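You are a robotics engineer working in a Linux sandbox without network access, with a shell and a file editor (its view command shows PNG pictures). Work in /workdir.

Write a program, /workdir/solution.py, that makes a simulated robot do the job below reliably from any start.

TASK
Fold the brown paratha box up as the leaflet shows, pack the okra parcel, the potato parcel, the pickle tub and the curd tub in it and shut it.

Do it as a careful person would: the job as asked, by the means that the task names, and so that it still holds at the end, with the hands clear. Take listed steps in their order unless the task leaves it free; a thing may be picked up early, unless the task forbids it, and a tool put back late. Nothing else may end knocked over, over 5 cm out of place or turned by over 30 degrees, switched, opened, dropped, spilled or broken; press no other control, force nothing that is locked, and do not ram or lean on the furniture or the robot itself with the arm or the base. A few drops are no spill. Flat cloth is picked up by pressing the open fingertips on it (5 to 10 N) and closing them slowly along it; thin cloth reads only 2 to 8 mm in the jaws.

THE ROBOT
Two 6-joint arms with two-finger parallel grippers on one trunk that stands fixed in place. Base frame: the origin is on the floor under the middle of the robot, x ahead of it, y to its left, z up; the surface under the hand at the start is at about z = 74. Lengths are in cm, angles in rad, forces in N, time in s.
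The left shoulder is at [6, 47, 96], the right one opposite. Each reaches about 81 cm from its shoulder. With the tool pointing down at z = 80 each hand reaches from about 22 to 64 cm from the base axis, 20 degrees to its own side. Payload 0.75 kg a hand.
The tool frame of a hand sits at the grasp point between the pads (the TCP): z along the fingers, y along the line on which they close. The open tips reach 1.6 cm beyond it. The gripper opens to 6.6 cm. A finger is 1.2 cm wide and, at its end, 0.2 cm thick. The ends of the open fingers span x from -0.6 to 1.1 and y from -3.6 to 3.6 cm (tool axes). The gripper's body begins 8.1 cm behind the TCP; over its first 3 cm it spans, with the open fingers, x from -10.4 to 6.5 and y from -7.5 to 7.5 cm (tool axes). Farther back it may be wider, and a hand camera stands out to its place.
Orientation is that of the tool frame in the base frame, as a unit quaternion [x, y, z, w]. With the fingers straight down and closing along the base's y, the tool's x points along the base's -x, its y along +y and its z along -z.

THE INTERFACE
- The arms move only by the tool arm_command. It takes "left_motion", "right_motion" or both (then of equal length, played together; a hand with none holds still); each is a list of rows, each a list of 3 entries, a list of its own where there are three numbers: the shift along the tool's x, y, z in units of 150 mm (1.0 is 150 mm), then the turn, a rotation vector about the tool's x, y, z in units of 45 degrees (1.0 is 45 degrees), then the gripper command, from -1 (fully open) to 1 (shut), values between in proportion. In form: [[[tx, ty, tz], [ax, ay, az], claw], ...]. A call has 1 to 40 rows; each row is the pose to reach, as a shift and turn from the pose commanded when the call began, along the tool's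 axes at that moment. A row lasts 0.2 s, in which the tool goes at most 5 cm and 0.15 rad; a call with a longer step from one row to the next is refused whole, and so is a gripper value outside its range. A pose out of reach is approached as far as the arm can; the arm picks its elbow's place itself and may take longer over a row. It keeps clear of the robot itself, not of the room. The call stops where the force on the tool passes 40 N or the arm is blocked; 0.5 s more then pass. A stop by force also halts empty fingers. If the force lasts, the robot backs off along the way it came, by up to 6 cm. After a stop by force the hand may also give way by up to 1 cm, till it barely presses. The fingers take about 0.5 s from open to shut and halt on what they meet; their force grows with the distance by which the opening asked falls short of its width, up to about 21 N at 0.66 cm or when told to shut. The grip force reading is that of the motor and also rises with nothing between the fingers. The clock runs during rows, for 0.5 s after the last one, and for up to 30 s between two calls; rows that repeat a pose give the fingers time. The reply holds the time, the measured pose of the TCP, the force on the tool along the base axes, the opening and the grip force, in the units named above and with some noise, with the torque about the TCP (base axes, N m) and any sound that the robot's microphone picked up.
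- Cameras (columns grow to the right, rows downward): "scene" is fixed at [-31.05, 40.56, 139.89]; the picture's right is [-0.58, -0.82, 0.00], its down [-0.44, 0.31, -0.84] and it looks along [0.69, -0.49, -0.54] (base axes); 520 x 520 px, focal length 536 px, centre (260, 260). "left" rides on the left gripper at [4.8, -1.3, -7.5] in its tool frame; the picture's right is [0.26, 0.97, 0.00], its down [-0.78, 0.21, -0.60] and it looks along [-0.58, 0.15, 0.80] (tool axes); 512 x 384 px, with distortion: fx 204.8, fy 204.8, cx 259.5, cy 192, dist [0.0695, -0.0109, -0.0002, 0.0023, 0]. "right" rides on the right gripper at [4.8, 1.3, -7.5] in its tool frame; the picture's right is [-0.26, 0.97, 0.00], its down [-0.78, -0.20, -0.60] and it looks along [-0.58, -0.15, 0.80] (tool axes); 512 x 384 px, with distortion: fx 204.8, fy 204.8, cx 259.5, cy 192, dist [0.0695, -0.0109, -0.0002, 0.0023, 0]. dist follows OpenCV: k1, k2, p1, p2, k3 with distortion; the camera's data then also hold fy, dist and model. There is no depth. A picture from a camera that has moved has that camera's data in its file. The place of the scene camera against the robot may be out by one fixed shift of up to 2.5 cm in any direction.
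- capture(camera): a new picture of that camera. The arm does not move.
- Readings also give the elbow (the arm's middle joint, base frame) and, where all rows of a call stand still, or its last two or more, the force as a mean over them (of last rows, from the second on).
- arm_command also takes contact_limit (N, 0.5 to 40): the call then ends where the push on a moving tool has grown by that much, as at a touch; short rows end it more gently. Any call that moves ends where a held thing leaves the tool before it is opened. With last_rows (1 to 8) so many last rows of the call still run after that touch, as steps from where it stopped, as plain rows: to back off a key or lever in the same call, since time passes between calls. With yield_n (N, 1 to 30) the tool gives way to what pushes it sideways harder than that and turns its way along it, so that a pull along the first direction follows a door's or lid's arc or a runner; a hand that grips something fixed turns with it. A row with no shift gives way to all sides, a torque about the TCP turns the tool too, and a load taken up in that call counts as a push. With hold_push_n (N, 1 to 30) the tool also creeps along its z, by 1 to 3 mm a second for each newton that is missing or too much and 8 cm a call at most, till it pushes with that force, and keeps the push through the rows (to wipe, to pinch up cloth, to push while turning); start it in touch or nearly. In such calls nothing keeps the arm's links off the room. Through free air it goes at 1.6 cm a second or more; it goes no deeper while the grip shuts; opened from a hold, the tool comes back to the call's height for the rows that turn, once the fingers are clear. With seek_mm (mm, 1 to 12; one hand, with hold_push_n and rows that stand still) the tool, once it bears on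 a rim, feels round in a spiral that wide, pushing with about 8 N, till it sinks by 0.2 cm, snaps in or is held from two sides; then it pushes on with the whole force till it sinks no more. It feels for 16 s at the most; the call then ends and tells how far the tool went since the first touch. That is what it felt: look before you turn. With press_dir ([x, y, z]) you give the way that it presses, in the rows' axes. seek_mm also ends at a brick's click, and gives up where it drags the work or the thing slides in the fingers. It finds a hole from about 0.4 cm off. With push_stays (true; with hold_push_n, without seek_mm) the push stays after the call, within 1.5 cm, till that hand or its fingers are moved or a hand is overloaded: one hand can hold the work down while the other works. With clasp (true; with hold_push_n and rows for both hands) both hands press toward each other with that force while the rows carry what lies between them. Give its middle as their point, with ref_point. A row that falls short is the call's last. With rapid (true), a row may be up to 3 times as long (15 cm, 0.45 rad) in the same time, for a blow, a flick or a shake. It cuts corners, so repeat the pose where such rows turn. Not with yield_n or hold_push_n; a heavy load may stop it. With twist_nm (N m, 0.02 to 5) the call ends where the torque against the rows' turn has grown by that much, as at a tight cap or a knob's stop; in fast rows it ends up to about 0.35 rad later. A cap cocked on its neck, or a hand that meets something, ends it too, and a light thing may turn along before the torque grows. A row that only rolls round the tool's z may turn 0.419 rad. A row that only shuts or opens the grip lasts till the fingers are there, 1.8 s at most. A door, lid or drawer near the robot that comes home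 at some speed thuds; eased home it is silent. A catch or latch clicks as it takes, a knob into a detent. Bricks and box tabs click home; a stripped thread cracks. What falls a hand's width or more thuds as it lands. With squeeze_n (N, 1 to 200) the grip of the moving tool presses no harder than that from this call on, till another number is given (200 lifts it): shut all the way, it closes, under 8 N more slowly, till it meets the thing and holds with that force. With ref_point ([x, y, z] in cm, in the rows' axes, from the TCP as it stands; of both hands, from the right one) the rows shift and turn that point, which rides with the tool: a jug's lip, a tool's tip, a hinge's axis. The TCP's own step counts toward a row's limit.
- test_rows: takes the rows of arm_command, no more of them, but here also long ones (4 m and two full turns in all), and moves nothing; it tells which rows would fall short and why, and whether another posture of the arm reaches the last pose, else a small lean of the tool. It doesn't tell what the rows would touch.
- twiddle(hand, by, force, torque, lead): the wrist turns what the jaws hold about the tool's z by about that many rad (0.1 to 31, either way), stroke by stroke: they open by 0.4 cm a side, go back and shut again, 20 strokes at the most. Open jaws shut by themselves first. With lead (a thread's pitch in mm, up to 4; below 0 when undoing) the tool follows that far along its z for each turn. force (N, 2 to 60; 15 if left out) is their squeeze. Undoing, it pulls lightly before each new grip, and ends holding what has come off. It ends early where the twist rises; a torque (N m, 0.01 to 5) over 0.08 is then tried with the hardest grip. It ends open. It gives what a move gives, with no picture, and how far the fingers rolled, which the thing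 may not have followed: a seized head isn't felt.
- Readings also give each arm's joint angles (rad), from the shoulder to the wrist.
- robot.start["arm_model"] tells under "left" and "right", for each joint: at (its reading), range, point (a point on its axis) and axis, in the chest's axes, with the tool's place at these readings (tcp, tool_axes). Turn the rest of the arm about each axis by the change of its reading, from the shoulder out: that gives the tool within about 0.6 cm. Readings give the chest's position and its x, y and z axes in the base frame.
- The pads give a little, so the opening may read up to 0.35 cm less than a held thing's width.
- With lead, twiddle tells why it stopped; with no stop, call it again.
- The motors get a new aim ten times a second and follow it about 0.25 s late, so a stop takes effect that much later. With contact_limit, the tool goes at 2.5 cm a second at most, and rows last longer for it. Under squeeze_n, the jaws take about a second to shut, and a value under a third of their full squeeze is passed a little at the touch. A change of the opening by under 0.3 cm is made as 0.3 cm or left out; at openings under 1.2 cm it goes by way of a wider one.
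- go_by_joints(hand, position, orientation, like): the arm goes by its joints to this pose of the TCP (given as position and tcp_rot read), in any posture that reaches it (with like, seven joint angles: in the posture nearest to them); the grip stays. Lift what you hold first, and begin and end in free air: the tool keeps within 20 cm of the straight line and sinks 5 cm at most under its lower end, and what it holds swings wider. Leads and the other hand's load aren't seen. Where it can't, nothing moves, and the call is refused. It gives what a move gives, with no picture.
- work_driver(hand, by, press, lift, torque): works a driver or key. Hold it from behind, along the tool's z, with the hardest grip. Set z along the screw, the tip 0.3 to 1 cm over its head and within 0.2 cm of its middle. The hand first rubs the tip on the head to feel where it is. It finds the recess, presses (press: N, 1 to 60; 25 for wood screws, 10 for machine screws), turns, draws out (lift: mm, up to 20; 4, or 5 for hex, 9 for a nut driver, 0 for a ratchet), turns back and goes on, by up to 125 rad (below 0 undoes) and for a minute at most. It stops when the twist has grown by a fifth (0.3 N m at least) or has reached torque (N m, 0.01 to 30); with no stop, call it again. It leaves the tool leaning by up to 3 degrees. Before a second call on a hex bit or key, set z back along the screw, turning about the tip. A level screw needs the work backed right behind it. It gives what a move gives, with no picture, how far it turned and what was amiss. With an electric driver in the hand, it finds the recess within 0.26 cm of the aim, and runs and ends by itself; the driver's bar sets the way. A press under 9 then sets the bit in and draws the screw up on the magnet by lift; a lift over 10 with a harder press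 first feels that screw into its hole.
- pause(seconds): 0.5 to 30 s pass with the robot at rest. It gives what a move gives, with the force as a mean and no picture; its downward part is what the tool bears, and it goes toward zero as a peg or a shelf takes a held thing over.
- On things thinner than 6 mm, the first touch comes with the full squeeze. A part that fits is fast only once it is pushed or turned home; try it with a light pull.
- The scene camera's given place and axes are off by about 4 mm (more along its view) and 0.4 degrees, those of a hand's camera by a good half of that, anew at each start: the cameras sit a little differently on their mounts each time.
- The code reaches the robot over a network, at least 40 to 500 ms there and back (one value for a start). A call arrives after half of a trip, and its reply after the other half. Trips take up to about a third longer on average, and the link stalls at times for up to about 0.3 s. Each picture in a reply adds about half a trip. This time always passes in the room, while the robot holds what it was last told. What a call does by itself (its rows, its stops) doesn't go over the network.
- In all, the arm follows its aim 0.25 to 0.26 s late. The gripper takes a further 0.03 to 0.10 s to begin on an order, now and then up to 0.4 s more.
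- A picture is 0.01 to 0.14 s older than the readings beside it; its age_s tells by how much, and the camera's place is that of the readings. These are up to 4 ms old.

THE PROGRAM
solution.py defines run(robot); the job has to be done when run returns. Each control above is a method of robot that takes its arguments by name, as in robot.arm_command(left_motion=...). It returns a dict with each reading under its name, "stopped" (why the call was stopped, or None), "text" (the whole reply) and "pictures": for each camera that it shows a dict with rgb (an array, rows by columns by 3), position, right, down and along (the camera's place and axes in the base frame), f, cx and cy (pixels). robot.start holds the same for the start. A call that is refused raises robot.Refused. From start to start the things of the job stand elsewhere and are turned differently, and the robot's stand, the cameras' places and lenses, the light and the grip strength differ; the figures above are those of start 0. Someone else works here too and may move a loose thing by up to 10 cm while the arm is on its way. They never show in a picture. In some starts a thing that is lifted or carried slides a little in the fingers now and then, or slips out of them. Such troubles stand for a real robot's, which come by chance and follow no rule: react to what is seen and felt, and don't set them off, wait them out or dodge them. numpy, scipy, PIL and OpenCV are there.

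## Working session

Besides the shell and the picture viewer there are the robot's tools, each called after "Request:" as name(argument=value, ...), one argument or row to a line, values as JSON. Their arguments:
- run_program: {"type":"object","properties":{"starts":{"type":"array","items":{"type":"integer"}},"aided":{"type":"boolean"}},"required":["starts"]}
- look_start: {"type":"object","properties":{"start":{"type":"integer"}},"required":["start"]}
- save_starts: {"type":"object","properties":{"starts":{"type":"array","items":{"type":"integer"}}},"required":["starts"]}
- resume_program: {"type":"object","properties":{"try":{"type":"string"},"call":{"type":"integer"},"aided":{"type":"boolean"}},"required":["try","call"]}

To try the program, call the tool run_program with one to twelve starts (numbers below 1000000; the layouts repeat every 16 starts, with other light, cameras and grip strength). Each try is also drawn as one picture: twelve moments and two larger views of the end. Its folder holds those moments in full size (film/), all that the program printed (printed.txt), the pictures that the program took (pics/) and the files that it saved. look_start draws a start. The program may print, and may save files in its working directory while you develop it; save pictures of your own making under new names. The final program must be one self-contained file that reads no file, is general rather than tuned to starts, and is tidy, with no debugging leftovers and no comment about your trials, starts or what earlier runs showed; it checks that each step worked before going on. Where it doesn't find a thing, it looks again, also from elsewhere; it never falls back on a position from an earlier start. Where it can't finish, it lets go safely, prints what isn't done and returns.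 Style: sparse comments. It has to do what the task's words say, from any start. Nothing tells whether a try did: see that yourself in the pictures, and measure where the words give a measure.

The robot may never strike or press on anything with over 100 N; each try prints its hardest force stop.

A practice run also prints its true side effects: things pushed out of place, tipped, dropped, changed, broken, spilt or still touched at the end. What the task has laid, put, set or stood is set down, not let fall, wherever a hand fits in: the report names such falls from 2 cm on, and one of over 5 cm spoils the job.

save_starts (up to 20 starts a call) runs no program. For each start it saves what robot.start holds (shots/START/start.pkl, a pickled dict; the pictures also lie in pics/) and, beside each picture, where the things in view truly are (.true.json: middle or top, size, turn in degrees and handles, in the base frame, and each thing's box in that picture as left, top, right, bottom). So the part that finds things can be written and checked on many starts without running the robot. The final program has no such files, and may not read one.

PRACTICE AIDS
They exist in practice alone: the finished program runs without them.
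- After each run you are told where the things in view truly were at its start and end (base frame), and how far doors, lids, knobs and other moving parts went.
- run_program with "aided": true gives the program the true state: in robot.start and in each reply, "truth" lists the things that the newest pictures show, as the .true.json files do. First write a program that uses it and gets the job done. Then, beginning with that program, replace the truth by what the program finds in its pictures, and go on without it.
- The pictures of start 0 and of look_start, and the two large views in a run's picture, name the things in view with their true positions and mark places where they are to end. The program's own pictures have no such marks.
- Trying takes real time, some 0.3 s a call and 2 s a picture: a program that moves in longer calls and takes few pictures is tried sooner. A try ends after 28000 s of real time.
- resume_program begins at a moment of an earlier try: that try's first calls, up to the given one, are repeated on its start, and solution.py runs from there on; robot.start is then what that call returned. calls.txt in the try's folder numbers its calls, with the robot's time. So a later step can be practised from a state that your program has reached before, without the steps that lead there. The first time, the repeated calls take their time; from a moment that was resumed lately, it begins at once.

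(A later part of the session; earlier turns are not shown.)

```bash
cd /workdir/src; cat shop.py
```

```text
class Balked(Exception):
    """A hand was stopped on its way."""


class Crease:
    """Hand poses at a crease of the box; `out` points along the flat flap. One fingertip is inside, one outside."""

    def __init__(self, card, point, out, side, skew=0):
        self.point, self.out, self.side, self.skew = card.at(*point), card.towards(*out), side, skew

    def offset(self, finger, gap):
        return vec(0.4 - np.clip(self.skew / 20, -0.5, 0.5), -finger * self.side * gap / 2, 1.55)

    def pose(self, finger, along, height, lean, gap, ask=None):
        """The inner (-1) or outer (1) fingertip, or their middle (0), at this place."""
        upright = axes(-UP, -self.side * self.out) @ rot_y(math.radians(self.skew))
        R = rot(np.cross(self.out, UP) * math.radians(lean)) @ upright
        return self.point + along * self.out + height * UP - R @ self.offset(finger, gap), R, gap if ask is None else ask

    def between(self, outer, inner, less=0.0):
        span = np.subtract(outer, inner)
        gap = np.linalg.norm(span)
        return self.pose(1, *outer, math.degrees(math.atan2(span[1], span[0])), gap, max(0.01, gap - less))


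class Work:
    """A step on the box, with the hand poses and box shapes that it needs. The first pose is the one to look from."""

    hand, side, tries = "right", 1, 4
    options, shapes, unsure = [(0,)], [{}], {}

    def __init__(self, shop):
        self.shop, self.rig, self.card = shop, shop.rig, shop.card
        self.handicap = dict.fromkeys(self.options, 0.0)
        self.trim = np.zeros(3)

    def cost(self, option):
        return self.handicap[option] + abs(option[0]) / 25

    def liking(self, places):
        return 0.0

    def setback(self):
        return 0.3

    def check(self, option):
        self.shop.look_from(*self.shop.aside(self, option))
        self.shop.hover(self, option)
        return self.done()

    def go(self, *ways, hand=None, **options):
        if not self.rig.go(hand or self.hand, *ways, **options):
            raise Balked

    def move(self, *ways, hand=None, **options):
        if not self.rig.move(hand or self.hand, *ways, **options):
            raise Balked

    def tip(self, k, finger, hand=None):
        p, R = self.rig.pose(hand or self.hand)
        d = p + R @ k.offset(finger, self.rig.gap(hand or self.hand)) - k.point
        return d @ k.out, d[2]

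    def bear(self, k, ways, want, gain=0.0, step=1.0, turn=0.06, **options):
        """Follows waypoints while the inner fingertip presses; the push is trimmed towards the wanted force."""
        rig = self.rig
        done = rig.move(self.hand, *ways, step=step, turn=turn, push=want + self.trim, at=k.offset(-1, rig.gap(self.hand)), **options)
        if done:
            self.trim = self.trim + gain * np.clip(want + rig.force(self.hand), -8, 8)
        return done


class Drag(Work):
    """Takes a raised side by its faces and slides the box."""

    options = list(itertools.product((0, 15, -15), (0, 5, -5), (1, -1)))

    def cost(self, option):
        raised = self.card["left side" if option[2] > 0 else "right side"] > 55
        return super().cost(option) + abs(option[1]) / 10 + (option[2] < 0) / 2 if raised else np.inf

    def poses(self, card, skew, along, sign):
        k = Crease(card, (9.6 * sign, along), (sign, 0), sign, skew)
        return [("right", *k.pose(0, 0, height, 0, 5)[:2]) for height in (14, 1.5)]

    def along(self, places, option):
        return [self.poses(self.card.posed(place), *option)[1] for place in places]

    def do(self, place, skew, along, sign):
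        rig, card, name = self.rig, self.card, "left side" if sign > 0 else "right side"
        k = Crease(card, (9.6 * sign, along), (sign, 0), sign, skew)
        middle = 2.6 * math.cos(math.radians(card[name]))
        self.go(k.pose(0, middle, 7.5, 0, 5), k.pose(0, middle, 1.5, 0, 5), squeeze_n=200)
        self.move(k.pose(0, 0, 1.5, 0, 0.3, 0), step=0.4)
        rig.grip(self.hand, 0)
        ways = [pose[1:] for pose in self.along(np.linspace(card.place, place, 5)[1:], (skew, along, sign))]
        self.shop.touched({name: (50, 100)})
        self.go(*ways, step=2.0, turn=0.06)
        card.state[[0, 1, 5]] = place
        rig.grip(self.hand, 5)
        self.move((ways[-1][0] + 7 * UP, ways[-1][1]))


class Shop:
    """Brings the box to where a step can be done, looks at it, and has the step done until it shows."""

    PLACES = np.mgrid[24:53:1.0, -44:-3:1.5, -0.7:0.71:0.07].reshape(3, -1).T

    def __init__(self, rig, eyes, room):
        self.rig, self.eyes, self.card, self.room = rig, eyes, eyes.card, room
        self.unsure, self.views, self.seen_from = {}, [], None

    @property
    def over(self):
        """A height at which the hands pass over the box."""
        return max(self.card.rim()[:, 2].max() + 5.5, TABLE + 11)

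    def reach(self, poses, places):
        """By about how many cm the hands can pass through these poses, shifted and turned by each of the places."""
        turn, shift = rot_z(places[:, 2]), places * (1, 1, 0)
        slack, spins = np.full(len(places), 2.0), {hand: np.zeros(len(places)) for hand in HANDS}
        for hand, p, R in poses:
            live, arm = slack > -2, self.rig.arms[hand]
            p, R = turn[live] @ p + shift[live], turn[live] @ R
            spin = arm.joints_for(p, R)[0][:, 5]
            wound, spins[hand][live] = np.abs(spin - spins[hand][live]) > math.pi, spin
            slack[live] = np.minimum(slack[live], np.where(wound, -5, self.room.hand_slack(arm, p, R)))
        return slack

    def slack(self, work, option, places):
        return self.reach(work.poses(self.card.posed(np.zeros(3)), *option), places)

    def room_for(self, shapes, places):
        rims = np.vstack([self.card.posed(np.zeros(3), shape).rim()[::2] for shape in shapes])
        return self.room.box_slack(rims @ rot_z(places[:, 2]).swapaxes(1, 2) + (places * (1, 1, 0))[:, None])

    def rate(self, work, places):
        """The best option for each place, with its slack and its merit."""
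        slack = np.array([self.slack(work, option, places) for option in work.options])
        merit = np.minimum(slack, 0.7 + 0.4 * (slack - 0.7)) + 3 * np.minimum(slack - 0.2, 0)
        merit -= np.array([work.cost(option) for option in work.options])[:, None]
        best, each = merit.argmax(0), np.arange(len(places))
        return best, slack[best, each], merit[best, each]

    @staticmethod
    def comfort(room):
        return 3 * np.minimum(room - 0.5, 0) + 0.4 * np.minimum(room, 4)

    def plan(self, work):
        """Where to slide the box for a step and how to hold it for that; None if it is best left where it is."""
        here, drag = self.card.place[None], Drag(self)
        (_, (slack,), (merit,)), room = self.rate(work, here), self.room_for(work.shapes, here)[0]
        merit += work.liking(here)
        if slack > 0 and room > 0.8 and merit > -1.2:
            return None
        start = np.array([self.slack(drag, option, here)[0] - 10 * np.isinf(drag.cost(option)) for option in drag.options])
        if start.max() < -1:
            return None
        drag.options = [option for option, slack in zip(drag.options, start) if slack >= min(start.max(), 0.3)]
        rooms = self.room_for([{}] + work.shapes, self.PLACES)
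        places, rooms = self.PLACES[rooms > -1], rooms[rooms > -1]
        _, _, merits = self.rate(work, places)
        holds, _, holding = self.rate(drag, places)
        merits += work.liking(places) + self.comfort(rooms) + np.minimum(holding, 0)
        merits -= np.linalg.norm((places - here) * (1, 1, 20), axis=1) / 40
        least = min(self.room_for([{}], here)[0], 0) - 0.3
        for k in np.argsort(-merits)[:1500]:
            if merits[k] < merit + self.comfort(room) + 0.4:
                break
            way, hold = np.linspace(here[0], places[k], 9), drag.options[holds[k]]
            if self.room_for([{}], way[1:]).min() > least:
                if self.reach(drag.along(way, hold), np.zeros((1, 3))) > min(start.max(), 0) - 0.3:
                    return places[k], hold
        return None

    def vantage(self, hand, target, wish):
        """The pose nearest to a wished place from which a hand's camera faces the target."""
        ps = wish + np.mgrid[-12:13:3, -12:13:3, 0:1].reshape(3, -1).T
        options = [(p, self.eyes.facing(p, target, roll), roll) for p in ps for roll in range(-90, 91, 30)]
        p, R, roll = (np.array(column) for column in zip(*options))
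        slack = np.minimum(self.room.hand_slack(self.rig.arms[hand], p, R), 10 * (-0.55 - R[:, 2, 2]))
        best = (20 * np.minimum(slack - 1, 0) - np.linalg.norm(p - wish, axis=1) - np.abs(roll) / 20).argmax()
        return p[best], R[best]

    def fly(self, hand, p, R, gap=FULL_GAP):
        if not self.rig.fly(hand, p, R, gap, self.over):
            raise Balked

    def touched(self, hinges=()):
        self.unsure.update(hinges)
        self.views = []

    def track(self, hand):
        """Updates the box from a new picture and the last ones since it was touched; tells how well it fits."""
        card, was = self.card, self.card.state.copy()
        unsure = {name: span for name, span in self.unsure.items() if name not in card.locked}
        self.views = self.views[-2:] + [self.eyes.view(hand)]
        share = card.track(self.views, unsure)
        if share < 0.7 and len(self.views) > 1:
            card.state, self.views = was, self.views[-1:]
            share = card.track(self.views, unsure)
        self.seen_from = self.rig.goal(hand)
        return share

    def watch(self, hand):
        """Updates the box from a hand's camera; looks from elsewhere if it is not plainly where it was thought to be."""
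        card, was = self.card, self.card.state.copy()
        share = self.track(hand)
        if share < 0.7 or np.abs((card.state - was)[[0, 1, 5]] * (1, 1, 8)).max() > 3:
            sign = 1 if hand == "left" else -1
            for aside in ((-6, 10 * sign), (4, 14 * sign), (-8, 0), None):
                if aside is None:
                    raise Trouble("the box was lost from sight")
                if share < 0.55:
                    card.state = was.copy()
                wish = vec(*(card.centre[:2] + aside), max(self.over + 4, TABLE + 24))
                self.fly(hand, *self.vantage(hand, card.at(0, -3), wish))
                share = self.track(hand)
                if share >= 0.55:
                    break
        if len(self.views) > 1:
            self.unsure = {}

    @staticmethod
    def near(one, other):
        return np.linalg.norm(one[0] - other[0]) < 4 and np.linalg.norm(rotvec(one[1].T @ other[1])) < 0.35

    def look_from(self, hand, p, R):
        """Looks at the box from about this pose, unless the hand has just done so; tells if it had."""
        self.rig.park(HANDS[hand == "left"], self.over)
        if not self.near((p, R), self.rig.goal(hand)):
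            self.fly(hand, p, R)
        if self.views and self.near(self.seen_from, self.rig.goal(hand)):
            return True
        self.watch(hand)
        return False

    def aside(self, work, option):
        """The pose from which a step is watched, swung to one side, where the angles of the flaps show better."""
        hand, p, R = work.poses(self.card, *option)[0]
        for angle in (36, -36, 26, -26, 16):
            turn = rot(R[:, 0] * math.radians(angle * work.side))
            pose = vec(*p[:2], TABLE) + turn[:, 2] / turn[2, 2] * (max(p[2], self.over + 1) - TABLE), turn @ R
            if self.room.hand_slack(self.rig.arms[hand], *pose) > 0.2:
                return (hand, *pose)
        return hand, p, R

    def hover(self, work, option):
        """Has the hand wait over its work, and look at the box from there."""
        for _ in range(3):
            if self.look_from(*work.poses(self.card, *option)[0]):
                return
        self.fly(*work.poses(self.card, *option)[0])

    def approach(self, work):
        for attempt in range(4):
            plan = self.plan(work) if attempt < 3 else None
            if plan:
                drag = Drag(self)
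                self.hover(drag, plan[1])
                drag.do(plan[0], *plan[1])
            option = work.options[self.rate(work, self.card.place[None])[0][0]]
            before = self.slack(work, option, self.card.place[None])[0]
            if before > -1.5:
                self.hover(work, option)
                if self.slack(work, option, self.card.place[None])[0] > min(before, 0.3) - 0.6:
                    return option
        raise Trouble("there is no place for the box at which the hands reach to " + work.title)

    def withdraw(self, wider=FULL_GAP):
        """Lets go and lifts both hands off the box."""
        self.touched()
        for hand in HANDS:
            p, R = self.rig.pose(hand)
            if p[2] < self.over - 1:
                p = p + 0.8 * UP
                self.rig.move(hand, (p, R), (p, R), *[(p, R, min(self.rig.gap(hand) + wider, FULL_GAP))] * 3)
                back = p - 4 * R[:, 2]
                self.rig.move(hand, (back, R), (vec(*back[:2], max(self.over, back[2])), R), step=2)

    def carry_out(self, work):
        for _ in range(work.tries):
            try:
                option = self.approach(work)
                self.touched(work.unsure)
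                work.do(*option)
                self.touched()
                if work.check(option):
                    return
                work.handicap[option] += work.setback()
            except Balked:
                self.withdraw()
        raise Trouble("could not " + work.title)
```

```bash
cd /workdir/src; cat works.py
```

```text
def flap_edge(width, angle):
    """The outer lower edge of a raised flap: how far out from its crease and how high."""
    a = math.radians(angle)
    return vec(width * math.cos(a) + 0.1 * math.sin(a), width * math.sin(a) - 0.1 * math.cos(a) + 0.1)


class Fold(Work):
    """Overbends a flap in strokes: one fingertip holds the card down, the other finger moves the flap."""

    LEAN, FIRST, tries = 48, (0.14, 9, 0.0), 14

    def __init__(self, shop, name, middle, out, side, width, peak, enough, spots):
        self.name, self.middle, self.out, self.side = name, middle, out, side
        self.width, self.peak, self.enough, self.spots = width, peak, enough, spots
        self.title, self.unsure, self.shapes = "fold the " + name, {name: (0, 111)}, [{name: 20}, {name: 90}]
        self.options = list(itertools.product((0, 10, -10, 20, -20), spots))
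        self.reached = self.began = self.strokes = 0
        super().__init__(shop)

    def cost(self, option):
        return super().cost(option) + 0.15 * self.spots.index(option[1])

    def crease(self, card, skew, spot):
        return Crease(card, np.add(self.middle, spot * np.abs(self.out[::-1])), self.out, self.side, skew)

    def poses(self, card, *option):
        k = self.crease(card, *option)
        poses = [k.pose(0, 1, 14, 0, FULL_GAP), k.pose(1, flap_edge(self.width, self.rest())[0] + 0.3, 0.2, 0, FULL_GAP)]
        poses += [k.pose(-1, -inside, 0.2, lean, gap) for inside, lean, gap in ((1, 14, 6), (3, 24, 6), (1, 36, 5), (3, 48, 5), (4, 48, 1))]
        return [(self.hand, p, R) for p, R, _ in poses]

    def rest(self):
        return max(self.card[self.name], 0)

    def load(self):
        """How far what the flap carries stands out beyond its edge, and how high."""
        return 0.0, 0.0

    def done(self):
        overbent = self.reached > self.peak - 9 or self.began > self.enough
        return overbent and self.rest() > self.enough - 7 * (self.strokes > 1)

    def setback(self):
        return 0.3 * (self.rest() < self.began + 5)

    def do(self, *option):
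        rig, hand = self.rig, self.hand
        k, self.began = self.crease(self.card, *option), self.rest()
        rest = self.began if self.began > 6 else 0
        inside, depth = self.take(k, rest)
        self.reached = self.bend(k, rest, inside, depth) if rest or rig.squeeze(hand) > 3.5 else 0
        self.strokes += self.reached > self.peak - 9
        self.card[self.name] = max(rest, 0.61 * (self.reached - 16))
        if self.reached > 130:
            self.shop.touched({name: (-52, 0) for name, panel in Card.PANELS.items() if panel[0] == self.name})
        self.release(k, self.shop.aside(self, option)[1:])

    def release(self, k, away):
        """Lifts the inner fingertip off the card before it opens, so that the box stays where it is."""
        rig, hand = self.rig, self.hand
        along, fingers, gap = self.tip(k, -1)[0], rig.pose(hand)[1][:, 2], rig.gap(hand)
        lean, height = math.degrees(math.atan2(fingers @ k.out, -fingers[2])), 0.9 if gap < 1.6 else 0.45
        ways = [k.pose(-1, along, height, lean, gap, rig.opening[hand])] * 2
        ways += [k.pose(-1, along, height, lean, wider) for wider in np.arange(FULL_GAP, min(gap + 0.6, 6.5), -0.8)[::-1]]
        ways += [k.pose(-1, along, 1.0, max(0, min(lean, self.rest() - 80)), FULL_GAP),
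                 k.pose(-1, along + 0.3, 8 + 0.6 * self.load()[1], 0, FULL_GAP), away]
        self.move(*ways)

    def take(self, k, rest):
        """Sets the fingers astride the flap; tells how far inside the one stands and how deep the other has the edge."""
        rig, hand = self.rig, self.hand
        (out, depth), (overhang, rim) = flap_edge(self.width, rest), self.load()
        end = flap_edge(self.width, self.peak)
        gap = min(FULL_GAP, out + max(3.2, 0.5 - end[0] - end[1] * math.tan(math.radians(self.LEAN))))
        lean = -2.2 if depth < 0.9 else 0
        if depth + rim < 1.5:
            self.go(k.pose(1, out + 0.3, depth + 2.5, lean, gap), k.pose(1, out + 0.3, 0.45, lean, gap), within=0.08, squeeze_n=200)
            inside = gap - out - 0.3
        else:
            far = max(out, 0.1) + overhang
            self.go(k.pose(1, far + 0.9, depth + rim + 2.5, lean, gap), k.pose(1, far + 0.9, 0.8, lean, gap), squeeze_n=200)
            self.go(k.pose(1, far - 0.2, 0.6, lean, gap), step=0.45)
            k.point = k.point + (self.tip(k, 1)[0] - far - 0.05) * k.out
            inside = rig.gap(hand) - far
        self.trim = np.zeros(3)
        for force in (4, 12):
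            self.bear(k, [k.pose(-1, -inside, 0.17, lean, rig.gap(hand), gap)] * 2, -force * UP)
        if lean < 0:
            lowest = self.tip(k, 1)[1]
            while lean < 1.5 and self.tip(k, 1)[1] < lowest + 0.012:
                lowest, lean = min(lowest, self.tip(k, 1)[1]), lean + 0.25
                self.bear(k, [k.pose(-1, -inside, 0.17, lean, rig.gap(hand), gap)], -16 * UP)
        if depth < 1.5:
            self.bear(k, [k.pose(-1, -inside, 0.17, lean, inside + out, inside + out - 0.6)] * 3, -18 * UP, squeeze_n=self.FIRST[1])
            k.point = k.point + (self.tip(k, 1)[0] - out + 0.05) * k.out
            if lean < 2 and not rest and self.FIRST[2]:
                self.bear(k, [k.pose(-1, -inside, 0.17, lean - self.FIRST[2], inside + out, inside + out - 0.6)] * 2, -18 * UP)
        if self.tip(k, -1)[1] > 0.9:
            raise Balked
        return -self.tip(k, -1)[0], depth - self.tip(k, 1)[1]

    def bend(self, k, rest, inside, depth):
        """Leans the hand inwards and closes it as the flap goes over, till it slips or jams; tells the angle reached."""
        rig, gentle = self.rig, inside < 2.15
        steps = []
        for angle in np.arange(rest + 3, min(self.peak, 40 + 24 * inside if gentle else 180) + 1, 3.0) if rest else (3, 9, 16, 25, 34, 43, 51):
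            reach = flap_edge(self.width, angle) + (inside, -0.17)
            span, slope = np.linalg.norm(reach), math.degrees(math.atan2(reach[1], reach[0]))
            lean = max(slope - math.degrees(math.asin(min(1, depth / span))), angle - 80, 0)
            if lean > self.LEAN and angle - self.LEAN < 42:
                break
            lean = min(lean, self.LEAN)
            gap = span * math.cos(math.radians(slope - lean))
            if angle > 90 + lean:
                gap = (inside * math.sin(math.radians(angle)) + 0.17) / math.sin(math.radians(angle - lean))
            steps.append((angle, k.pose(-1, -inside, 0.17, lean, gap, max(0.01, gap - (0.8 if gentle else 0.35)))))
        if not rest:
            self.bear(k, [way for _, way in steps], -26 * UP - 4 * k.out, step=2, turn=self.FIRST[0], squeeze_n=self.FIRST[1] + 1, carrying=True)
            return 51 if rig.squeeze(self.hand) > 1 else 20
        reached, least = rest, np.inf
        for group in np.array_split(np.arange(len(steps)), len(steps) // 4 or 1):
            angles, ways = zip(*(steps[i] for i in group)) if len(group) else ([rest], [])
            if not self.bear(k, ways, -26 * UP - 4 * k.out, 0.5, squeeze_n=12 if gentle else 200):
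                break
            lag = (rig.pose(self.hand)[0] - rig.goal(self.hand)[0]) @ k.out
            if angles[-1] < 105 and lag > least + 0.45:
                break
            reached, least = angles[-1], min(least, lag)
        return reached


class FrontWall(Fold):
    """Raises the front wall, with its inner wall already bent, far enough for a finger to get under it."""

    def __init__(self, shop):
        super().__init__(shop, "front wall", (0, 9.95), (0, 1), -1, 5.72, 68, 22, (-2, 0, 2))
        self.unsure = {"front wall": (0, 60), "left side": (62, 100), "right side": (62, 100)}
        self.shapes = [{}]

    def load(self):
        return max(0, 5.1 * math.cos(math.radians(self.rest() + self.card["wall top"] + self.card["inner wall"] + 2))), 5.1

    def done(self):
        return self.rest() > self.enough


class Ear(Work):
    """Turns an ear in: one fingertip stands inside the corner, the other sweeps round it."""

    ANCHOR, PEAK, BEHIND = vec(-2.3, -2.6), 135, [(3.7, 0.1), (2.9, 1.5), (1.6, 2.7)]
    options = [(0, 1), (0, -1)]

    def __init__(self, shop, sx, sy):
        self.signs, side = vec(sx, sy), "left" if sx > 0 else "right"
        self.name = "%s %s ear" % (side, "front" if sy > 0 else "back")
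        self.title, self.unsure = "turn in the " + self.name, {self.name: (-52, 111), side + " side": (62, 100)}
        super().__init__(shop)

    def cost(self, option):
        return super().cost(option) + 0.5 * (option[1] < 0)

    def pose(self, card, way, finger, height):
        span = np.subtract(finger, self.ANCHOR)
        k = Crease(card, self.signs * (self.ANCHOR + (9.6, 9.7)), self.signs * unit(span), -way * self.signs[1])
        return k, k.pose(-1, 0, height, 4, min(FULL_GAP, np.linalg.norm(span)))

    def sweep(self, angle):
        clear = 0.85 - 0.75 * min(1, angle / 110)
        return max(3.0, self.ANCHOR @ polar(angle + 90)) * polar(angle + 90) + clear * polar(angle)

    def poses(self, card, _, way):
        stations = [(self.BEHIND[0], 14), (self.BEHIND[0], 0.2)] + [(self.sweep(angle), 0.2) for angle in (0, 70, self.PEAK)]
        return [(self.hand, *self.pose(card, way, *station)[1][:2]) for station in stations]

    def done(self):
        return self.card[self.name] > 55

    def check(self, option):
        self.shop.hover(self, option)
        return self.done() or super().check(option)

    def do(self, _, way):
        def pose(finger, height):
            return self.pose(self.card, way, finger, height)

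        self.go(*(pose(self.BEHIND[0], height)[1] for height in (7, 1.0)), squeeze_n=200)
        k, down = pose(self.BEHIND[0], 0.17)
        self.trim = np.zeros(3)
        for force in (4, 14):
            self.bear(k, [down] * 2, -force * UP)
        if self.tip(k, -1)[1] > 0.9:
            raise Balked
        steps = [pose(finger, 0.17) for finger in self.BEHIND[1:] + [self.sweep(angle) for angle in range(0, self.PEAK + 1, 15)]]
        for i in range(0, len(steps), 2):
            self.bear(steps[i][0], [step[1] for step in steps[i:i + 2]], -18 * UP, 0.5)
        self.card[self.name] = 72
        opened = [(self.sweep(self.PEAK), 0.8)] * 2 + [(self.ANCHOR + gap * polar(120), 0.8) for gap in (1.2, 2.2)]
        self.move(*(pose(*station)[1] for station in opened + [((-2.6, 3.6), 1), ((-2.6, 3.6), 8)]), step=1.5)


class Roll(Work):
    """The right hand holds the floor down; the left raises the front wall, rolls the inner wall over and pinches
    both together. Then the right presses on their top till the tabs click."""

    hand, title = "left", "roll the front wall over and latch it"
    options = list(itertools.product((-25, -15, -33), (12, 0, 22)))
    unsure = {"front wall": (15, 65), "left side": (62, 100), "right side": (62, 100)}
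    LOCKS = ["front wall", "wall top", "inner wall", "left side", "right side", "left front ear", "right front ear"]

    def cost(self, option):
        return self.handicap[option] + abs(option[0] + 25) / 12 + abs(option[1] - 12) / 25

    @staticmethod
    def creases(card, skew, hold_skew):
        return Crease(card, (-1.5, 9.95), (0, 1), -1, skew), Crease(card, (1.5, -7.5), (1, 0), -1, hold_skew), Crease(card, (7, 9.6), (1, 0), -1)

    @staticmethod
    def under(angle, clear=0.0):
        """The place of a fingertip whose finger bears the front wall at this angle."""
        steep = max(angle, 55)
        along, height = 5.72 * polar(angle) - 1.4 * polar(steep) + (0.1 + clear) * polar(steep - 90)
        return vec(along, max(height + 0.1, 0.55))

    @staticmethod
    def rolling(k, angle):
        """One finger behind the front wall, the other tip on the inner wall as it points down by this angle."""
        s = np.clip(angle / 60, 0, 1)
        inner = vec(0.3 - 0.75 * s, 5.75 - 0.45 * s) - 4 * polar(angle) + 0.1 * polar(angle + 90)
        lean, along = math.radians(np.interp(angle, (-15, 40, 70, 90), (33, 22, 10, 4))), 0.4 - 0.3 * s
        return k.between(vec(along, inner[1] - (along - inner[0]) * math.tan(lean)), inner, 0.2)

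    @staticmethod
    def pinching(k):
        return k.pose(1, 0.1, 1.0, -1, 0.65, 0)

    def poses(self, card, *option):
        k, hold, top = self.creases(card, *option)
        left = [k.pose(1, *self.under(angle, 0.7), lean, FULL_GAP) for angle, lean in ((25, -35), (86, -43))]
        left += [self.rolling(k, angle) for angle in (-15, 40, 90)] + [self.pinching(k)]
        right = [hold.pose(0, 0, height, 0, 3) for height in (15, 0.2)] + [top.pose(0, 0, height, -30, 0) for height in (9, 5.5)]
        return [("right", p, R) for p, R, _ in right] + [("left", p, R) for p, R, _ in left]

    def done(self):
        return bool(self.card.locked)

    def follow(self, ways, trimmed, **options):
        """Moves on by a little; what the hand falls short of along some directions is added to the next move."""
        self.move(*[(p + self.trim, R, gap) for p, R, gap in ways], step=0.5, **options)
        lack = ways[-1][0] - self.rig.pose(self.hand)[0]
        self.trim = self.trim + 0.6 * sum(np.clip(lack @ direction, -0.5, 0.5) * direction for direction in trimmed)
        if lack[2] < -2.0:
            raise Balked

    def do(self, *option):
        rig, card, shop = self.rig, self.card, self.shop
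        _, hold, _ = self.creases(card, *option)
        self.go(hold.pose(0, 0, 8, 0, 3), hold.pose(0, 0, 1, 0, 3), hand="right")
        for force in (5, 20):
            self.move(*[hold.pose(0, 0, 0.2, 0, 3)] * 2, hand="right", push=-force * UP, at=hold.offset(0, 3))
        shop.fly("left", *shop.vantage("left", card.at(0, 8), card.at(-5, 23, 21)))
        if shop.track("left") < 0.5:
            raise Balked
        k, _, top = self.creases(card, *option)
        first = self.under(card["front wall"], 0.7)
        shop.fly("left", *k.pose(1, *(first + 7 * polar(55)), -35, FULL_GAP))
        self.go(k.pose(1, *first, -35, FULL_GAP), step=2, squeeze_n=200)
        self.trim, rig.clicks = np.zeros(3), 0
        for angles in np.array_split(np.linspace(card["front wall"], 75, 9), 3) + [(80,), (83,), (85,), (86,)]:
            self.follow([k.pose(1, *self.under(angle), np.interp(angle, (60, 83), (-35, -43)), FULL_GAP) for angle in angles], (k.out, UP))
        card["front wall"] = 48
        self.follow([k.pose(1, *self.under(86), -42, 5.6)] * 2, (k.out, UP))
        for angles in np.split(np.arange(-15, 91, 5), (1, 2, 3, 4, 5, 7, 9, 12, 15, 18, 21)):
            self.follow([self.rolling(k, angle) for angle in angles], (k.out,), push=-3 * UP)
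        card["wall top"] = 28
        self.move(*[self.pinching(k)] * 3, squeeze_n=7)
        if self.latch(k, top):
            card.locked = self.LOCKS
            for name in self.LOCKS:
                card[name] = 90
        rig.grip("left", 3 if card.locked else FULL_GAP)
        self.move(k.pose(0, -0.2, 11, -10, rig.opening["left"]))

    def latch(self, k, top):
        """Presses on the top of the wall, whose place the pinching hand gives; tells if both tabs clicked."""
        rig = self.rig
        p, R = rig.goal("right")
        self.move((p + 9 * UP, R), hand="right")
        middle = top.point + (self.tip(k, 0)[0] + 0.23) * k.out
        for aside in (0, -0.5, 0.5):
            top.point = middle + aside * k.out
            self.go(top.pose(0, 0, 9, -30, 0), top.pose(0, 0, 6.5, -30, 0), hand="right", within=0.08)
            for force in (3, 12, 20, 27, 33, 38, 44, 50, 50):
                rig.move("right", *[top.pose(0, 0, 5.5, -30, 0)] * 2, push=-force * UP)
                if rig.clicks > 1 or self.tip(top, 0, "right")[1] < 4.9:
                    break
            self.move(top.pose(0, 0, 9, -30, 0), hand="right")
            if rig.clicks > 1:
                return True
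        return False


class Held(Work):
    """A step for which the left hand stands astride the front wall and presses on the floor of the box."""

    @staticmethod
    def holding(card, skew, height):
        k = Crease(card, (-2.5, 9.72), (0, 1), -1, skew)
        return k, k.pose(-1, -1.1, height, 5, 2.6)

    def cost(self, option):
        return self.handicap[option] + abs(option[0] + 20) / 25

    def poses(self, card, skew, *option):
        look = Crease(card, (-5, -14), (0, -1), 1).pose(0, 0, 17, 0, 0)
        return ([("right", p, R) for p, R, _ in [look] + self.reaching(card, *option)]
                + [("left", *self.holding(card, skew, height)[1][:2]) for height in (11, 0.2)])

    def do(self, skew, *option):
        rig, shop = self.rig, self.shop
        k, down = self.holding(self.card, skew, 0.17)
        above, entry, low = (self.holding(self.card, skew, height)[1] for height in (11, 6.5, 1))
        shop.fly("left", *above)
        self.go(entry, hand="left")
        self.go(low, hand="left", step=2)
        for force in (5, 20):
            self.move(down, down, hand="left", push=-force * UP, at=k.offset(-1, 2.6))
        if self.tip(k, -1, "left")[1] > 0.9 or shop.track("right") < 0.5:
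            raise Balked
        self.work(*option)
        self.move(low, above, hand="left")


class BackEars(Held):
    """Overbends the back ears, so that they rest out of the back wall's way."""

    title = "set the back ears square"
    options = list(itertools.product((-25, -12, -35), (-12, 0, 12), (25, 12, 0)))
    unsure = {"left back ear": (50, 111), "right back ear": (50, 111)}

    def cost(self, option):
        return super().cost(option) + abs(option[1] + 12) / 60 + abs(option[2] - 25) / 60

    @staticmethod
    def pushing(card, sign, skew, angle, height=3.7, clear=0.0):
        normal = polar(-angle)
        x, y = 3.2 * polar(-angle - 90) + normal * (0.1 + clear + vec(0.6, 0.45))
        return Crease(card, (sign * (9.6 + x), y - 9.7), (0, -1), 1, skew).pose(0, 0, height, 0, 0)

    def reaching(self, card, *skews):
        return [self.pushing(card, sign, skew, angle) for sign, skew in zip((1, -1), skews) for angle in (70, 166)]

    def done(self):
        return min(self.card[name] for name in self.unsure) > 81

    def work(self, *skews):
        for sign, skew, name in zip((1, -1), skews, self.unsure):
            first = min(self.card[name], 70)
            self.go(*(self.pushing(self.card, sign, skew, first, height, 1) for height in (9, 3.7)))
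            self.move(*(self.pushing(self.card, sign, skew, angle) for angle in (80, 95, 110, 125, 140, 155, 166)), step=0.6)
            self.card[name] = 90
            self.move(*(self.pushing(self.card, sign, skew, *way) for way in ((130,), (90,), (80, 3.7, 0.5), (80, 9, 0.5))), step=1.5)


class BackWall(Held):
    """Takes the lid by its flap and swings it over the box, which creases the back wall."""

    title, tries = "raise the back wall", 2
    options = list(itertools.product((-25, -12, -35), (0, 12, -12)))
    shapes = [{"back wall": 10}, {"back wall": 90}]
    unsure = {"back wall": (0, 60), "lid": (-30, 30), "lid flap": (40, 100)}

    def cost(self, option):
        return super().cost(option) + abs(option[1]) / 25

    @staticmethod
    def swung(card, skew, angle, gap=0, up=0.0, pull=-0.15):
        flap = (24.5 + pull) * polar(angle) + (2.4 + up) * polar(min(angle + 63, 135))
        return Crease(card, (0, -9.95), (0, -1), 1, skew).pose(0, *flap, min(angle - 27, 45), gap)

    def reaching(self, card, skew):
        return [self.swung(card, skew, angle) for angle in range(0, 104, 17)]

    def done(self):
        return lid_end(self.card)[1] > 2.2

    def work(self, skew):
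        card = self.card
        first = math.degrees(math.atan2(*lid_end(card)[::-1]))
        self.shop.fly("right", *self.swung(card, skew, first, 3, 9, 0))
        self.go(self.swung(card, skew, first, 3, 0, 0), step=2)
        self.rig.grip("right", 0, squeeze_n=200)
        self.move(*(self.swung(card, skew, angle) for angle in np.linspace(first, 103, 21)))
        self.move(*(self.swung(card, skew, angle) for angle in range(95, 29, -5)))
        self.rig.grip("right", 3)
        card["back wall"], card["lid"] = 20, -2
        self.move(self.swung(card, skew, 30, 3, 6))


def on_lid(wall, lid, distance, off=0.0):
    """A place on the lid's outside, as seen along the back wall's lower crease."""
    return 5.28 * polar(wall) + distance * polar(wall + lid) + off * polar(wall + lid - 90) + (0, 0.1)


def lid_end(card):
    return on_lid(card["back wall"], card["lid"], 19.22)
```

```bash
cd /workdir/src; cat items.py pack.py job.py main.py
```

```text
class Top:
    """A picture cast onto a level plane, in square cells."""

    def __init__(self, view, middle, half, cell):
        self.cell = cell
        self.points = np.mgrid[-half:half:cell, -half:half:cell, 0:1].transpose(1, 2, 3, 0)[:, :, 0] + middle
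        pixels = view.project(self.points)
        self.light, self.red, self.yellow = (view.sample(image, pixels) for image in view.colours)
        rays = self.points - view.p
        self.seen = view.sample(view.open, pixels) * (np.hypot(rays[..., 0], rays[..., 1]) < -1.4 * rays[..., 2])
        self.grey = self.tinted(-0.17, -0.24, 0.16) * np.clip(4 * (self.light + 0.1), 0, 1)

    def tinted(self, red, yellow, within):
        return self.seen * np.clip(2 - 1.5 * np.hypot(self.red - red, self.yellow - yellow) / within, 0, 1)

    def stencil(self, heading):
        """Distances from the middle along and across a heading."""
        x, y = np.mgrid[-int(3 / self.cell):int(3 / self.cell) + 1, -int(3 / self.cell):int(3 / self.cell) + 1] * self.cell
        return np.abs(x * math.cos(heading) + y * math.sin(heading)), np.abs(y * math.cos(heading) - x * math.sin(heading))

    def within(self, margin):
        return np.clip(0.5 + margin / self.cell, 0, 1)

    def mean(self, image, weights):
        return cv2.filter2D(np.float32(image), -1, np.float32(weights / weights.sum()), borderType=cv2.BORDER_CONSTANT)


class Item:
    """A thing to pack. Its place is x, y, the height of its foot and the heading of the label on its top."""

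    def __init__(self, name, slot):
        self.name, self.slot, self.place = name, slot, None

    def apart(self, points, place=None):
        """How far points lie outside the thing, as seen from above."""
        place = self.place if place is None else place
        local = np.abs((points[..., :2] - place[:2]) @ rot_z(place[3])[:2, :2]) - self.HALF
        return np.linalg.norm(np.maximum(local, 0), axis=-1) + np.minimum(local.max(-1), 0) - self.RADIUS

    def match(self, view, middle, half, cell, headings):
        top = Top(view, middle, half, cell)
        features = self.features(top)
        scores = np.array([self.likeness(top, *features, *top.stencil(heading)) for heading in headings])
        k, i, j = np.unravel_index(scores.argmax(), scores.shape)
        return scores[k, i, j], top.points[i, j], headings[k]

    def spot(self, view, near, reach):
        """Looks for the thing round a place whose height it has; tells if it is there."""
        _, middle, heading = self.match(view, near[:3] + self.HEIGHT * UP, reach + 3, 0.25, np.radians(np.arange(0, 180, 15)))
        self.score, middle, heading = self.match(view, middle, 3.5, 0.1, heading + np.radians(np.arange(-10, 11, 2)))
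        if self.score > 0.55:
            self.place = vec(*middle[:2], near[2], heading)
        return self.score > 0.55


class Parcel(Item):
    HALF, RADIUS, WIDTH, HEIGHT, TURNS = (2.2, 6.25), 0, 4.4, 2.4, np.radians([0, 180])

    def __init__(self, name, slot, tint):
        super().__init__(name, slot)
        self.tint = tint

    def features(self, top):
        return top.tinted(*self.tint, 0.45), top.grey

    @staticmethod
    def likeness(top, label, foil, u, v):
        inside = top.within(np.minimum(1.6 - u, 1.12 - v))
        rim = top.within(np.minimum(1.95 - u, 1.6 - v)) - inside
        return (top.mean(label, inside) - top.mean(label, rim)) * np.minimum(2 * top.mean(foil, (u < 1.6) * (v > 1.6) * (v < 2.5)), 1)


class Tub(Item):
    HALF, RADIUS, WIDTH, HEIGHT, TURNS = (0, 0), 2.5, 5.0, 2.8, np.radians(np.arange(0, 360, 30))


class Pickle(Tub):
    @staticmethod
    def features(top):
        return [top.seen * np.clip(3 * (top.red - top.yellow - 0.3), 0, 1), top.seen]

    @staticmethod
    def likeness(top, red, seen, u, v):
        label = top.within(np.minimum(1.9 - u, 0.65 - v))
        return top.mean(red, top.within(2.45 - np.hypot(u, v)) - label) * top.mean(seen - red, label)


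class Curd(Tub):
    def features(self, top):
        paper = cv2.morphologyEx(top.light, cv2.MORPH_CLOSE, np.ones((2 * int(0.5 / top.cell) + 1,) * 2))
        white = top.tinted(-0.17, -0.24, 0.16) * np.clip(5 * (paper - 0.2), 0, 1)
        ink = np.clip((paper - top.light - 0.03) / 0.12, 0, 1)
        gx, gy = np.gradient(top.light, top.cell)
        outline = np.zeros_like(ink)
        for x, y in map(polar, range(0, 360, 15)):
            step = cv2.dilate(np.float32(np.clip(np.abs(x * gx + y * gy) / (np.hypot(gx, gy) + 0.03), 0, 1) ** 4), np.ones((2, 2)))
            outline += np.roll(step, np.round(-self.RADIUS / top.cell * vec(x, y)).astype(int), (0, 1)) / 24
        return white * ink, white * (1 - ink), np.minimum(outline / 0.5, 1)

    @staticmethod
    def likeness(top, ink, white, outline, u, v):
        text = top.within(np.minimum(1.85 - u, 0.6 - v))
        lid = top.within(2.4 - np.hypot(u, v)) - text
        return 1.3 * top.mean(ink, text) * top.mean(white, lid) ** 2 * outline


def order():
    return [Parcel("okra parcel", (0, -5.8, 90), (-0.82, 0.34)), Parcel("potato parcel", (0, 0.05, 90), (0.44, 0.5)),
            Pickle("pickle tub", (3.7, 5.5, 0)), Curd("curd tub", (-3.7, 5.5, 0))]


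class Shut(Work):
    """Lifts the lid over from behind, then spans it with the open fingers, which bend its flap in behind the front wall."""

    title, tries = "shut the lid with its flaps inside", 3
    options = [(0,), (12,), (24,), (-12,)]
    shapes = [{}, {"back wall": 90, "lid": 20}]
    SWING = [(25, 10, 16), (45, 14, 14), (65, 16, 11), (80, 18, 9), (90, 20, 8), (90, 35, 9), (90, 50, 12), (90, 62, 14.5)]
    LOOKOUTS = (7, 25, 19), (-10, 24, 22)

    @staticmethod
    def hinge(card, skew):
        return Crease(card, (0, -9.95), (0, -1), 1, skew)

    @staticmethod
    def spanning(k, lid, lean, gap, off=0.15):
        return k.pose(1, *on_lid(90, lid, 14.52, off), lean, gap)

    def tucking(self, k, lid, flap):
        along, down = vec(4.8, 0.2) + 3.2 * polar(flap)
        return self.spanning(k, lid, math.degrees(math.atan2(down, along)) + lid - 90, math.hypot(along, down))

    def lifting(self, k, wall, lid, flap):
        """The way of the shut fingers down behind the lid, in under it and up with it."""
        swing = [station for station in self.SWING if sum(station[:2]) > min(wall + lid + 5, 135)]
        under, end = on_lid(wall, lid, swing[0][2], 3), on_lid(wall, lid, 19.22)
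        if wall + lid < 30:
            under = vec(21, np.clip(end[1] - 1.2, 0.5, 1.5))
        behind = max(under[0], end[0], end[0] + 4.5 * polar(wall + lid + flap)[0]) + 2.2
        entry = [k.pose(0, *place, -50, 0) for place in ((behind, max(16, under[1])), (behind, max(2.5, under[1])), under)]
        return entry, [k.pose(1, *on_lid(w, l, d, 0.15), -50 + 0.6 * max(0, w + l - 125), 0) for w, l, d in swing]

    def poses(self, card, skew):
        k, slid = self.hinge(card, skew), self.hinge(card.posed(card.place + card.towards(0, 3)), skew)
        entry, swing = self.lifting(k, 18, 0, 60)
        look = Crease(card, (-5, -4), (0, -1), 1).pose(0, 0, 18, 0, 0)
        ways = [look] + entry + swing[::2] + [self.spanning(slid, 62, -34, FULL_GAP), self.tucking(slid, 81, 100), self.spanning(slid, 90, 0, 3)]
        return [("right", p, R) for p, R, _ in ways]

    def observe(self, lid, low=45):
        """Has the left hand look at the lid from two places in front of the box."""
        card, shop = self.card, self.shop
        card["back wall"], card["lid"] = 90, lid
        shop.touched({"back wall": (low, 96), "lid": (15, 99), "lid flap": (25, 99)})
        for place in self.LOOKOUTS:
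            shop.fly("left", *shop.vantage("left", card.at(0, 3, 3), card.at(*place)))
            share = shop.track("left")
        return share > 0.5

    def done(self):
        return self.card["back wall"] + self.card["lid"] > 173

    def do(self, skew):
        rig, card, shop = self.rig, self.card, self.shop
        k = self.hinge(card, skew)
        entry, swing = self.lifting(k, card["back wall"], card["lid"], card["lid flap"])
        shop.fly("right", *entry[0])
        self.go(*entry[1:], squeeze_n=200, within=0.3)
        card["back wall"], card["lid"] = 90, 52
        self.move(*swing, step=1.5)
        self.move(*(self.spanning(k, 62, -34, gap) for gap in (0, 3, FULL_GAP)))
        card.state[:2] += card.towards(0, 2)[:2]
        if not self.observe(52, 84):
            raise Balked
        k = self.hinge(card, skew)
        self.go(*(self.spanning(k, lid, lean, FULL_GAP) for lid, lean in ((62, -34), (66, -10), (70, 5))), step=0.8)
        for stations in (((70, 75), (70, 90), (70, 105), (70, 113)), ((75, 113), (80, 113)), ((81, 100),)):
            self.move(*(self.tucking(k, *station) for station in stations), step=0.3)
        self.move(*(self.spanning(k, *station) for station in ((82, 12, 5.6), (82, -8, 5.6), (85, -5, 3), (90, 0, 3))), step=0.6)
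        self.move(*[self.spanning(k, 90, 0, 3)] * 2, push=-8 * UP)
        card["lid flap"] = 86
        self.move(self.spanning(k, 90, 0, 3, 2), step=1)
        self.move(self.spanning(k, 90, 0, 3, 14))

    def check(self, option):
        return self.observe(90) and self.done()


class Pack(Shut):
    """Carries the things into the box; what one hand cannot bring there is first set down between the hands."""

    title, shapes = "pack the box", [{}, {"back wall": 90}]
    GRASPS = list(itertools.product((0, 12, 24, -12), (0, 10, -10, 17, -17)))
    SPOTS = np.mgrid[24:53:2.0, -22:23:2.0].reshape(2, -1).T
    SEARCH = [(45, 14), (42, -6), (42, 32), (58, 8), (36, -26), (30, 10)]

    def __init__(self, shop, items):
        super().__init__(shop)
        self.items, self.overview, self.misses = items, None, collections.Counter()

    def liking(self, places):
        return np.minimum(-31 - places[:, 1], 0) / 4

    def slot(self, item, card):
        x, y, heading = item.slot
        return vec(*card.at(x, y, 0.2), card.heading + math.radians(heading))

    def poses(self, card, skew):
        return super().poses(card, skew) + [("right", *self.hold(self.slot(item, card), skew, 0)) for item in self.items[:2]]

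    def packed(self, item):
        if item.place is None:
            return False
        off = item.place - self.slot(item, self.card)
        return np.abs(off[:2] @ rot_z(self.card.heading)[:2, :2]).max() < 1.1 and (isinstance(item, Tub) or abs(math.sin(off[3])) < 0.2)

    def check(self, option):
        return all(map(self.packed, self.items))

    @staticmethod
    def hold(places, skew, tilt):
        """The pose of a hand that holds a thing at this place, with the fingers leaning sideways and along their closing line."""
        R = rot_z(places[..., 3] - math.pi / 2) @ rot_about(0, math.radians(tilt)) @ DOWN @ rot_y(math.radians(skew))
        return places[..., :3] + (1.1 + 0.012 * abs(tilt)) * UP - R @ vec(0.3, 0, 1.55), R

    def in_box(self, points):
        """How far points lie inside the walls of the box."""
        return 9.45 - np.abs((points[..., :2] - self.card.centre[:2]) @ rot_z(self.card.heading)[:2, :2]).max(-1)

    def free(self, item, points):
        """How far points are from the other things and the walls of the box."""
        others = [other.apart(points) for other in self.items if other is not item and other.place is not None]
        return np.minimum.reduce(others + [np.abs(self.in_box(points))])

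    def ease(self, hand, item, places):
        """For each grasp and place: the merit of the best way round to hold the thing, and the place turned that way."""
        arm = self.rig.arms[hand]
        turned = places[:, None] + item.TURNS[:, None] * (0, 0, 0, 1)
        tips = np.array([(x * (item.WIDTH / 2 + 0.7), y * 0.7, 0) for x in (1, -1) for y in (1, -1)])
        room = self.free(item, turned[..., None, :3] + tips @ rot_z(-turned[..., 3])).min(-1) + 0.5
        merit = []
        for skew, tilt in self.GRASPS:
            p, R = self.hold(turned, skew, tilt)
            slack = np.minimum.reduce([arm.slack(p, R), arm.slack(p + 7 * UP, R), room, np.ones_like(room)])
            spin = np.abs(arm.joints_for(p, R)[0][..., 5])
            cost = 0.1 * spin + abs(skew) / 120 + 0.75 * (tilt / 10) ** 2 + 0.25 * self.misses[item, hand, (skew, tilt)]
            merit.append(slack - 1 + 4 * np.minimum(slack - 0.2, 0) - cost)
        return np.max(merit, -1), turned[np.arange(len(places)), np.argmax(merit, -1)]

    def leg(self, hand, item, sources, targets):
        """The merits of carries from a place to places, or from places to a place, and a function that gives one of them."""
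        (take, sources), (put, targets) = self.ease(hand, item, sources), self.ease(hand, item, targets)
        merit, grasp = (take + put).max(0), (take + put).argmax(0)
        return merit, lambda k: (hand, self.GRASPS[grasp[k]], sources[grasp[k], k % sources.shape[1]], targets[grasp[k], k % targets.shape[1]])

    def spots(self, item):
        """Places on the bare table where a thing can be set down."""
        headings = np.radians(np.arange(0, 180, 30) if isinstance(item, Parcel) else [0])
        places = np.array([(x, y, TABLE, heading) for x, y in self.SPOTS for heading in headings])
        outline = np.mgrid[-1:2, -1:1.1:0.5, 0:1].reshape(3, -1).T * vec(*np.add(item.HALF, item.RADIUS) + (1.5, 0.7), 0)
        points = places[:, None, :3] + outline @ rot_z(-places[:, 3])
        room, view = self.shop.room, self.overview
        pixels = view.project(points)
        covered = (view.sample(view.clear, pixels) - view.sample(view.bare, pixels)).mean(1)
        slack = np.minimum.reduce([room.clearance(points), points[..., 0].min(1) - room.edge, self.free(item, points).min(1) - 1,
                                   -2 - self.in_box(points).max(1), 2 - 6 * covered])
        return places[slack > 0], np.minimum(slack[slack > 0], 1.5) / 2

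    def route(self, item):
        """The next carry of a thing: hand, grasp, and where it is taken and set down."""
        here, slot = item.place[None], self.slot(item, self.card)[None]
        merit, carry = max((self.leg(hand, item, here, slot) for hand in HANDS), key=lambda leg: leg[0][0])
        best, way = merit[0], carry(0)
        if best < -2:
            spots, liking = self.spots(item)
            for giver, taker in (HANDS, HANDS[::-1]) if len(spots) else ():
                merit, carry = self.leg(giver, item, here, spots)
                merit = merit + self.leg(taker, item, spots, slot)[0] + liking - 1
                if merit.max() > best:
                    best, way = merit.max(), carry(merit.argmax())
        if best < -25:
            raise Trouble("the hands do not reach the " + item.name)
        return way

    def foot(self, point):
        return TABLE + (0.2 if self.in_box(point) > 0 else 0.4 if self.shop.room.clearance(point[None] * (1, 1, 0) + TABLE * UP) < -1 else 0)

    def sight(self, item, view, near, reach):
        if not item.spot(view, vec(*near[:2], self.foot(near[:3])), reach):
            return False
        return item.spot(view, vec(*item.place[:2], self.foot(item.place[:3])), 0.5)

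    def find(self, item):
        """Looks for a thing round where it was last seen, then all over the table."""
        shop = self.shop
        for x, y in ([] if item.place is None else [item.place[:2]]) + self.SEARCH + [self.card.centre[:2]]:
            hand, target = HANDS[int(y < -12)], vec(x, y, TABLE + 2)
            self.rig.park(HANDS[hand == "left"], shop.over)
            shop.fly(hand, *shop.vantage(hand, target, target + (-10, 5 if hand == "left" else -5, 22)))
            self.overview = shop.eyes.view(hand)
            found = [other for other in self.items if (other is item or not self.packed(other)) and self.sight(other, self.overview, target, 27)]
            if item in found:
                return
        raise Trouble("the %s was not found" % item.name)

    def fetch(self, item):
        """Hovers over a thing till it is where the hand expects it, and carries it on."""
        rig, shop = self.rig, self.shop
        hand, grasp, source, target = self.route(item)
        (p, R), gap = self.hold(source, *grasp), 6.2 - 0.035 * abs(grasp[1])
        rig.park(HANDS[hand == "left"], shop.over)
        shop.fly(hand, p + 8 * UP, R, gap)
        seen = self.sight(item, shop.eyes.view(hand), source, 12)
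        turn = wrap(2 * (item.place[3] - source[3])) / 2 if isinstance(item, Parcel) else 0
        if seen and (np.linalg.norm(item.place[:2] - source[:2]) > 1.3 or abs(turn) > 0.15):
            return
        self.misses[item, hand, grasp] += 1
        if not seen:
            return self.find(item)
        p, R = self.hold(vec(*item.place[:3], source[3] + turn), *grasp)
        self.go((p + 3 * UP, R), hand=hand)
        self.move((p, R), hand=hand, step=1.0)
        if rig.pose(hand)[0][2] > p[2] + 0.45:
            raise Balked
        rig.grip(hand, 0, squeeze_n=5)
        rig.grip(hand, 0)
        arrived = self.bring(hand, item, *self.hold(target, *grasp))
        if not arrived:
            self.bring(hand, item, p, R)
        p, R = rig.goal(hand)
        rig.grip(hand, min(rig.gap(hand) + 1.0, FULL_GAP))
        self.move((p + 3 * UP, R), (p + 8 * UP, R, gap), hand=hand)
        item.place = target if arrived else vec(*p[:2], *item.place[2:])
        view = shop.eyes.view(hand)
        self.recheck(view)
        if not (arrived and self.sight(item, view, target, 6)):
            self.find(item)

    def recheck(self, view):
        """Follows the box if a picture plainly shows it elsewhere."""
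        card = self.card.posed()
        seen = len(card.outline_in(view, card.state)[0]) > 120 and card.track([view], {}) > 0.7
        if seen and np.abs((card.place - self.card.place) * (1, 1, 12)).max() > 1:
            self.card.state[[0, 1, 5]] = card.place

    def holds(self, hand, item):
        return item.WIDTH - 0.9 < self.rig.gap(hand) < item.WIDTH + 0.7

    def bring(self, hand, item, p, R):
        """Lifts the held thing no higher than need be and sets it down at a pose; tells if nothing went amiss."""
        rig = self.rig
        p0, R0 = rig.goal(hand)
        height = p[2] + (7.5 if self.in_box(np.linspace(p0, p, 12)).max() > -8 else 4.6)
        return (self.holds(hand, item) and rig.go(hand, (vec(*p0[:2], height), R0), within=0.3, carrying=True)
                and self.holds(hand, item) and rig.fly(hand, p + 4 * UP, R, 0, height, carrying=True)
                and rig.go(hand, (p + 3.1 * UP, R), carrying=True) and self.holds(hand, item)
                and rig.move(hand, (p + 0.05 * UP, R), step=0.8, carrying=True))

    def do(self, skew):
        for item in self.items:
            for _ in range(9):
                if item.place is None:
                    self.find(item)
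                if self.packed(item):
                    break
                try:
                    self.fetch(item)
                except Balked:
                    self.shop.withdraw(1.2)
                    self.find(item)
            else:
                raise Trouble("could not pack the " + item.name)


class Job:
    def __init__(self, robot):
        self.rig = Rig(robot)
        self.eyes = Eyes(self.rig)
        self.shop = None
        self.steps = [self.survey, self.sides, self.ears, self.inner_wall, self.front_wall, self.roll, self.lid_flaps,
                      self.back_ears, self.back_wall, self.pack, self.shut]

    def survey(self):
        views = self.eyes.calibrate()
        self.shop = Shop(self.rig, self.eyes, Room(views, self.eyes.card))

    def easiest_first(self, works):
        shop = self.shop
        while works:
            here = shop.card.place[None]
            work = max(works, key=lambda w: shop.rate(w, here)[2][0] + 3 * min(shop.room_for(w.shapes, here)[0], 0))
            shop.carry_out(work)
            works.remove(work)

    def sides(self):
        self.easiest_first([Fold(self.shop, name + " side", (9.6 * s, 0), (s, 0), s, 5.19, 171, 87, (2, -2, -5, 5))
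                            for name, s in (("left", 1), ("right", -1))])

    def ears(self):
        self.easiest_first([Ear(self.shop, sx, sy) for sx in (-1, 1) for sy in (1, -1)])

    def inner_wall(self):
        self.shop.carry_out(Fold(self.shop, "inner wall", (0, 15.375), (0, 1), -1, 5.315, 152, 65, (-2, 0, 2)))

    def front_wall(self):
        self.shop.carry_out(FrontWall(self.shop))

    def roll(self):
        self.shop.carry_out(Roll(self.shop))

    def lid_flaps(self):
        works = [Fold(self.shop, name + " lid wing", (9.24 * s, -26.5), (s, 0), s, 4.52, 174, 88, (0, 2, -2))
                 for name, s in (("left", 1), ("right", -1))]
        self.easiest_first(works + [Fold(self.shop, "lid flap", (0, -34.45), (0, -1), 1, 4.49, 120, 55, (0, 2, -2))])

    def back_ears(self):
        self.shop.carry_out(BackEars(self.shop))

    def back_wall(self):
        try:
            self.shop.carry_out(BackWall(self.shop))
        except Trouble:
            self.back_ears()
            self.shop.carry_out(BackWall(self.shop))

    def pack(self):
        self.shop.carry_out(Pack(self.shop, order()))

    def shut(self):
        self.shop.carry_out(Shut(self.shop))
        for hand in HANDS:
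            self.rig.park(hand, self.shop.over)


def run(robot):
    job = Job(robot)
    for number, step in enumerate(job.steps):
        try:
            step()
        except (Trouble, Balked, robot.Refused) as trouble:
            print("Stopped:", str(trouble) or "a hand was held up on its way")
            print("Not done:", ", ".join(step.__name__.replace("_", " ") for step in job.steps[number:]))
            if job.shop:
                job.shop.withdraw(1.2 if step == job.pack else FULL_GAP)
            return
    print("The box is folded, packed and shut.")
```

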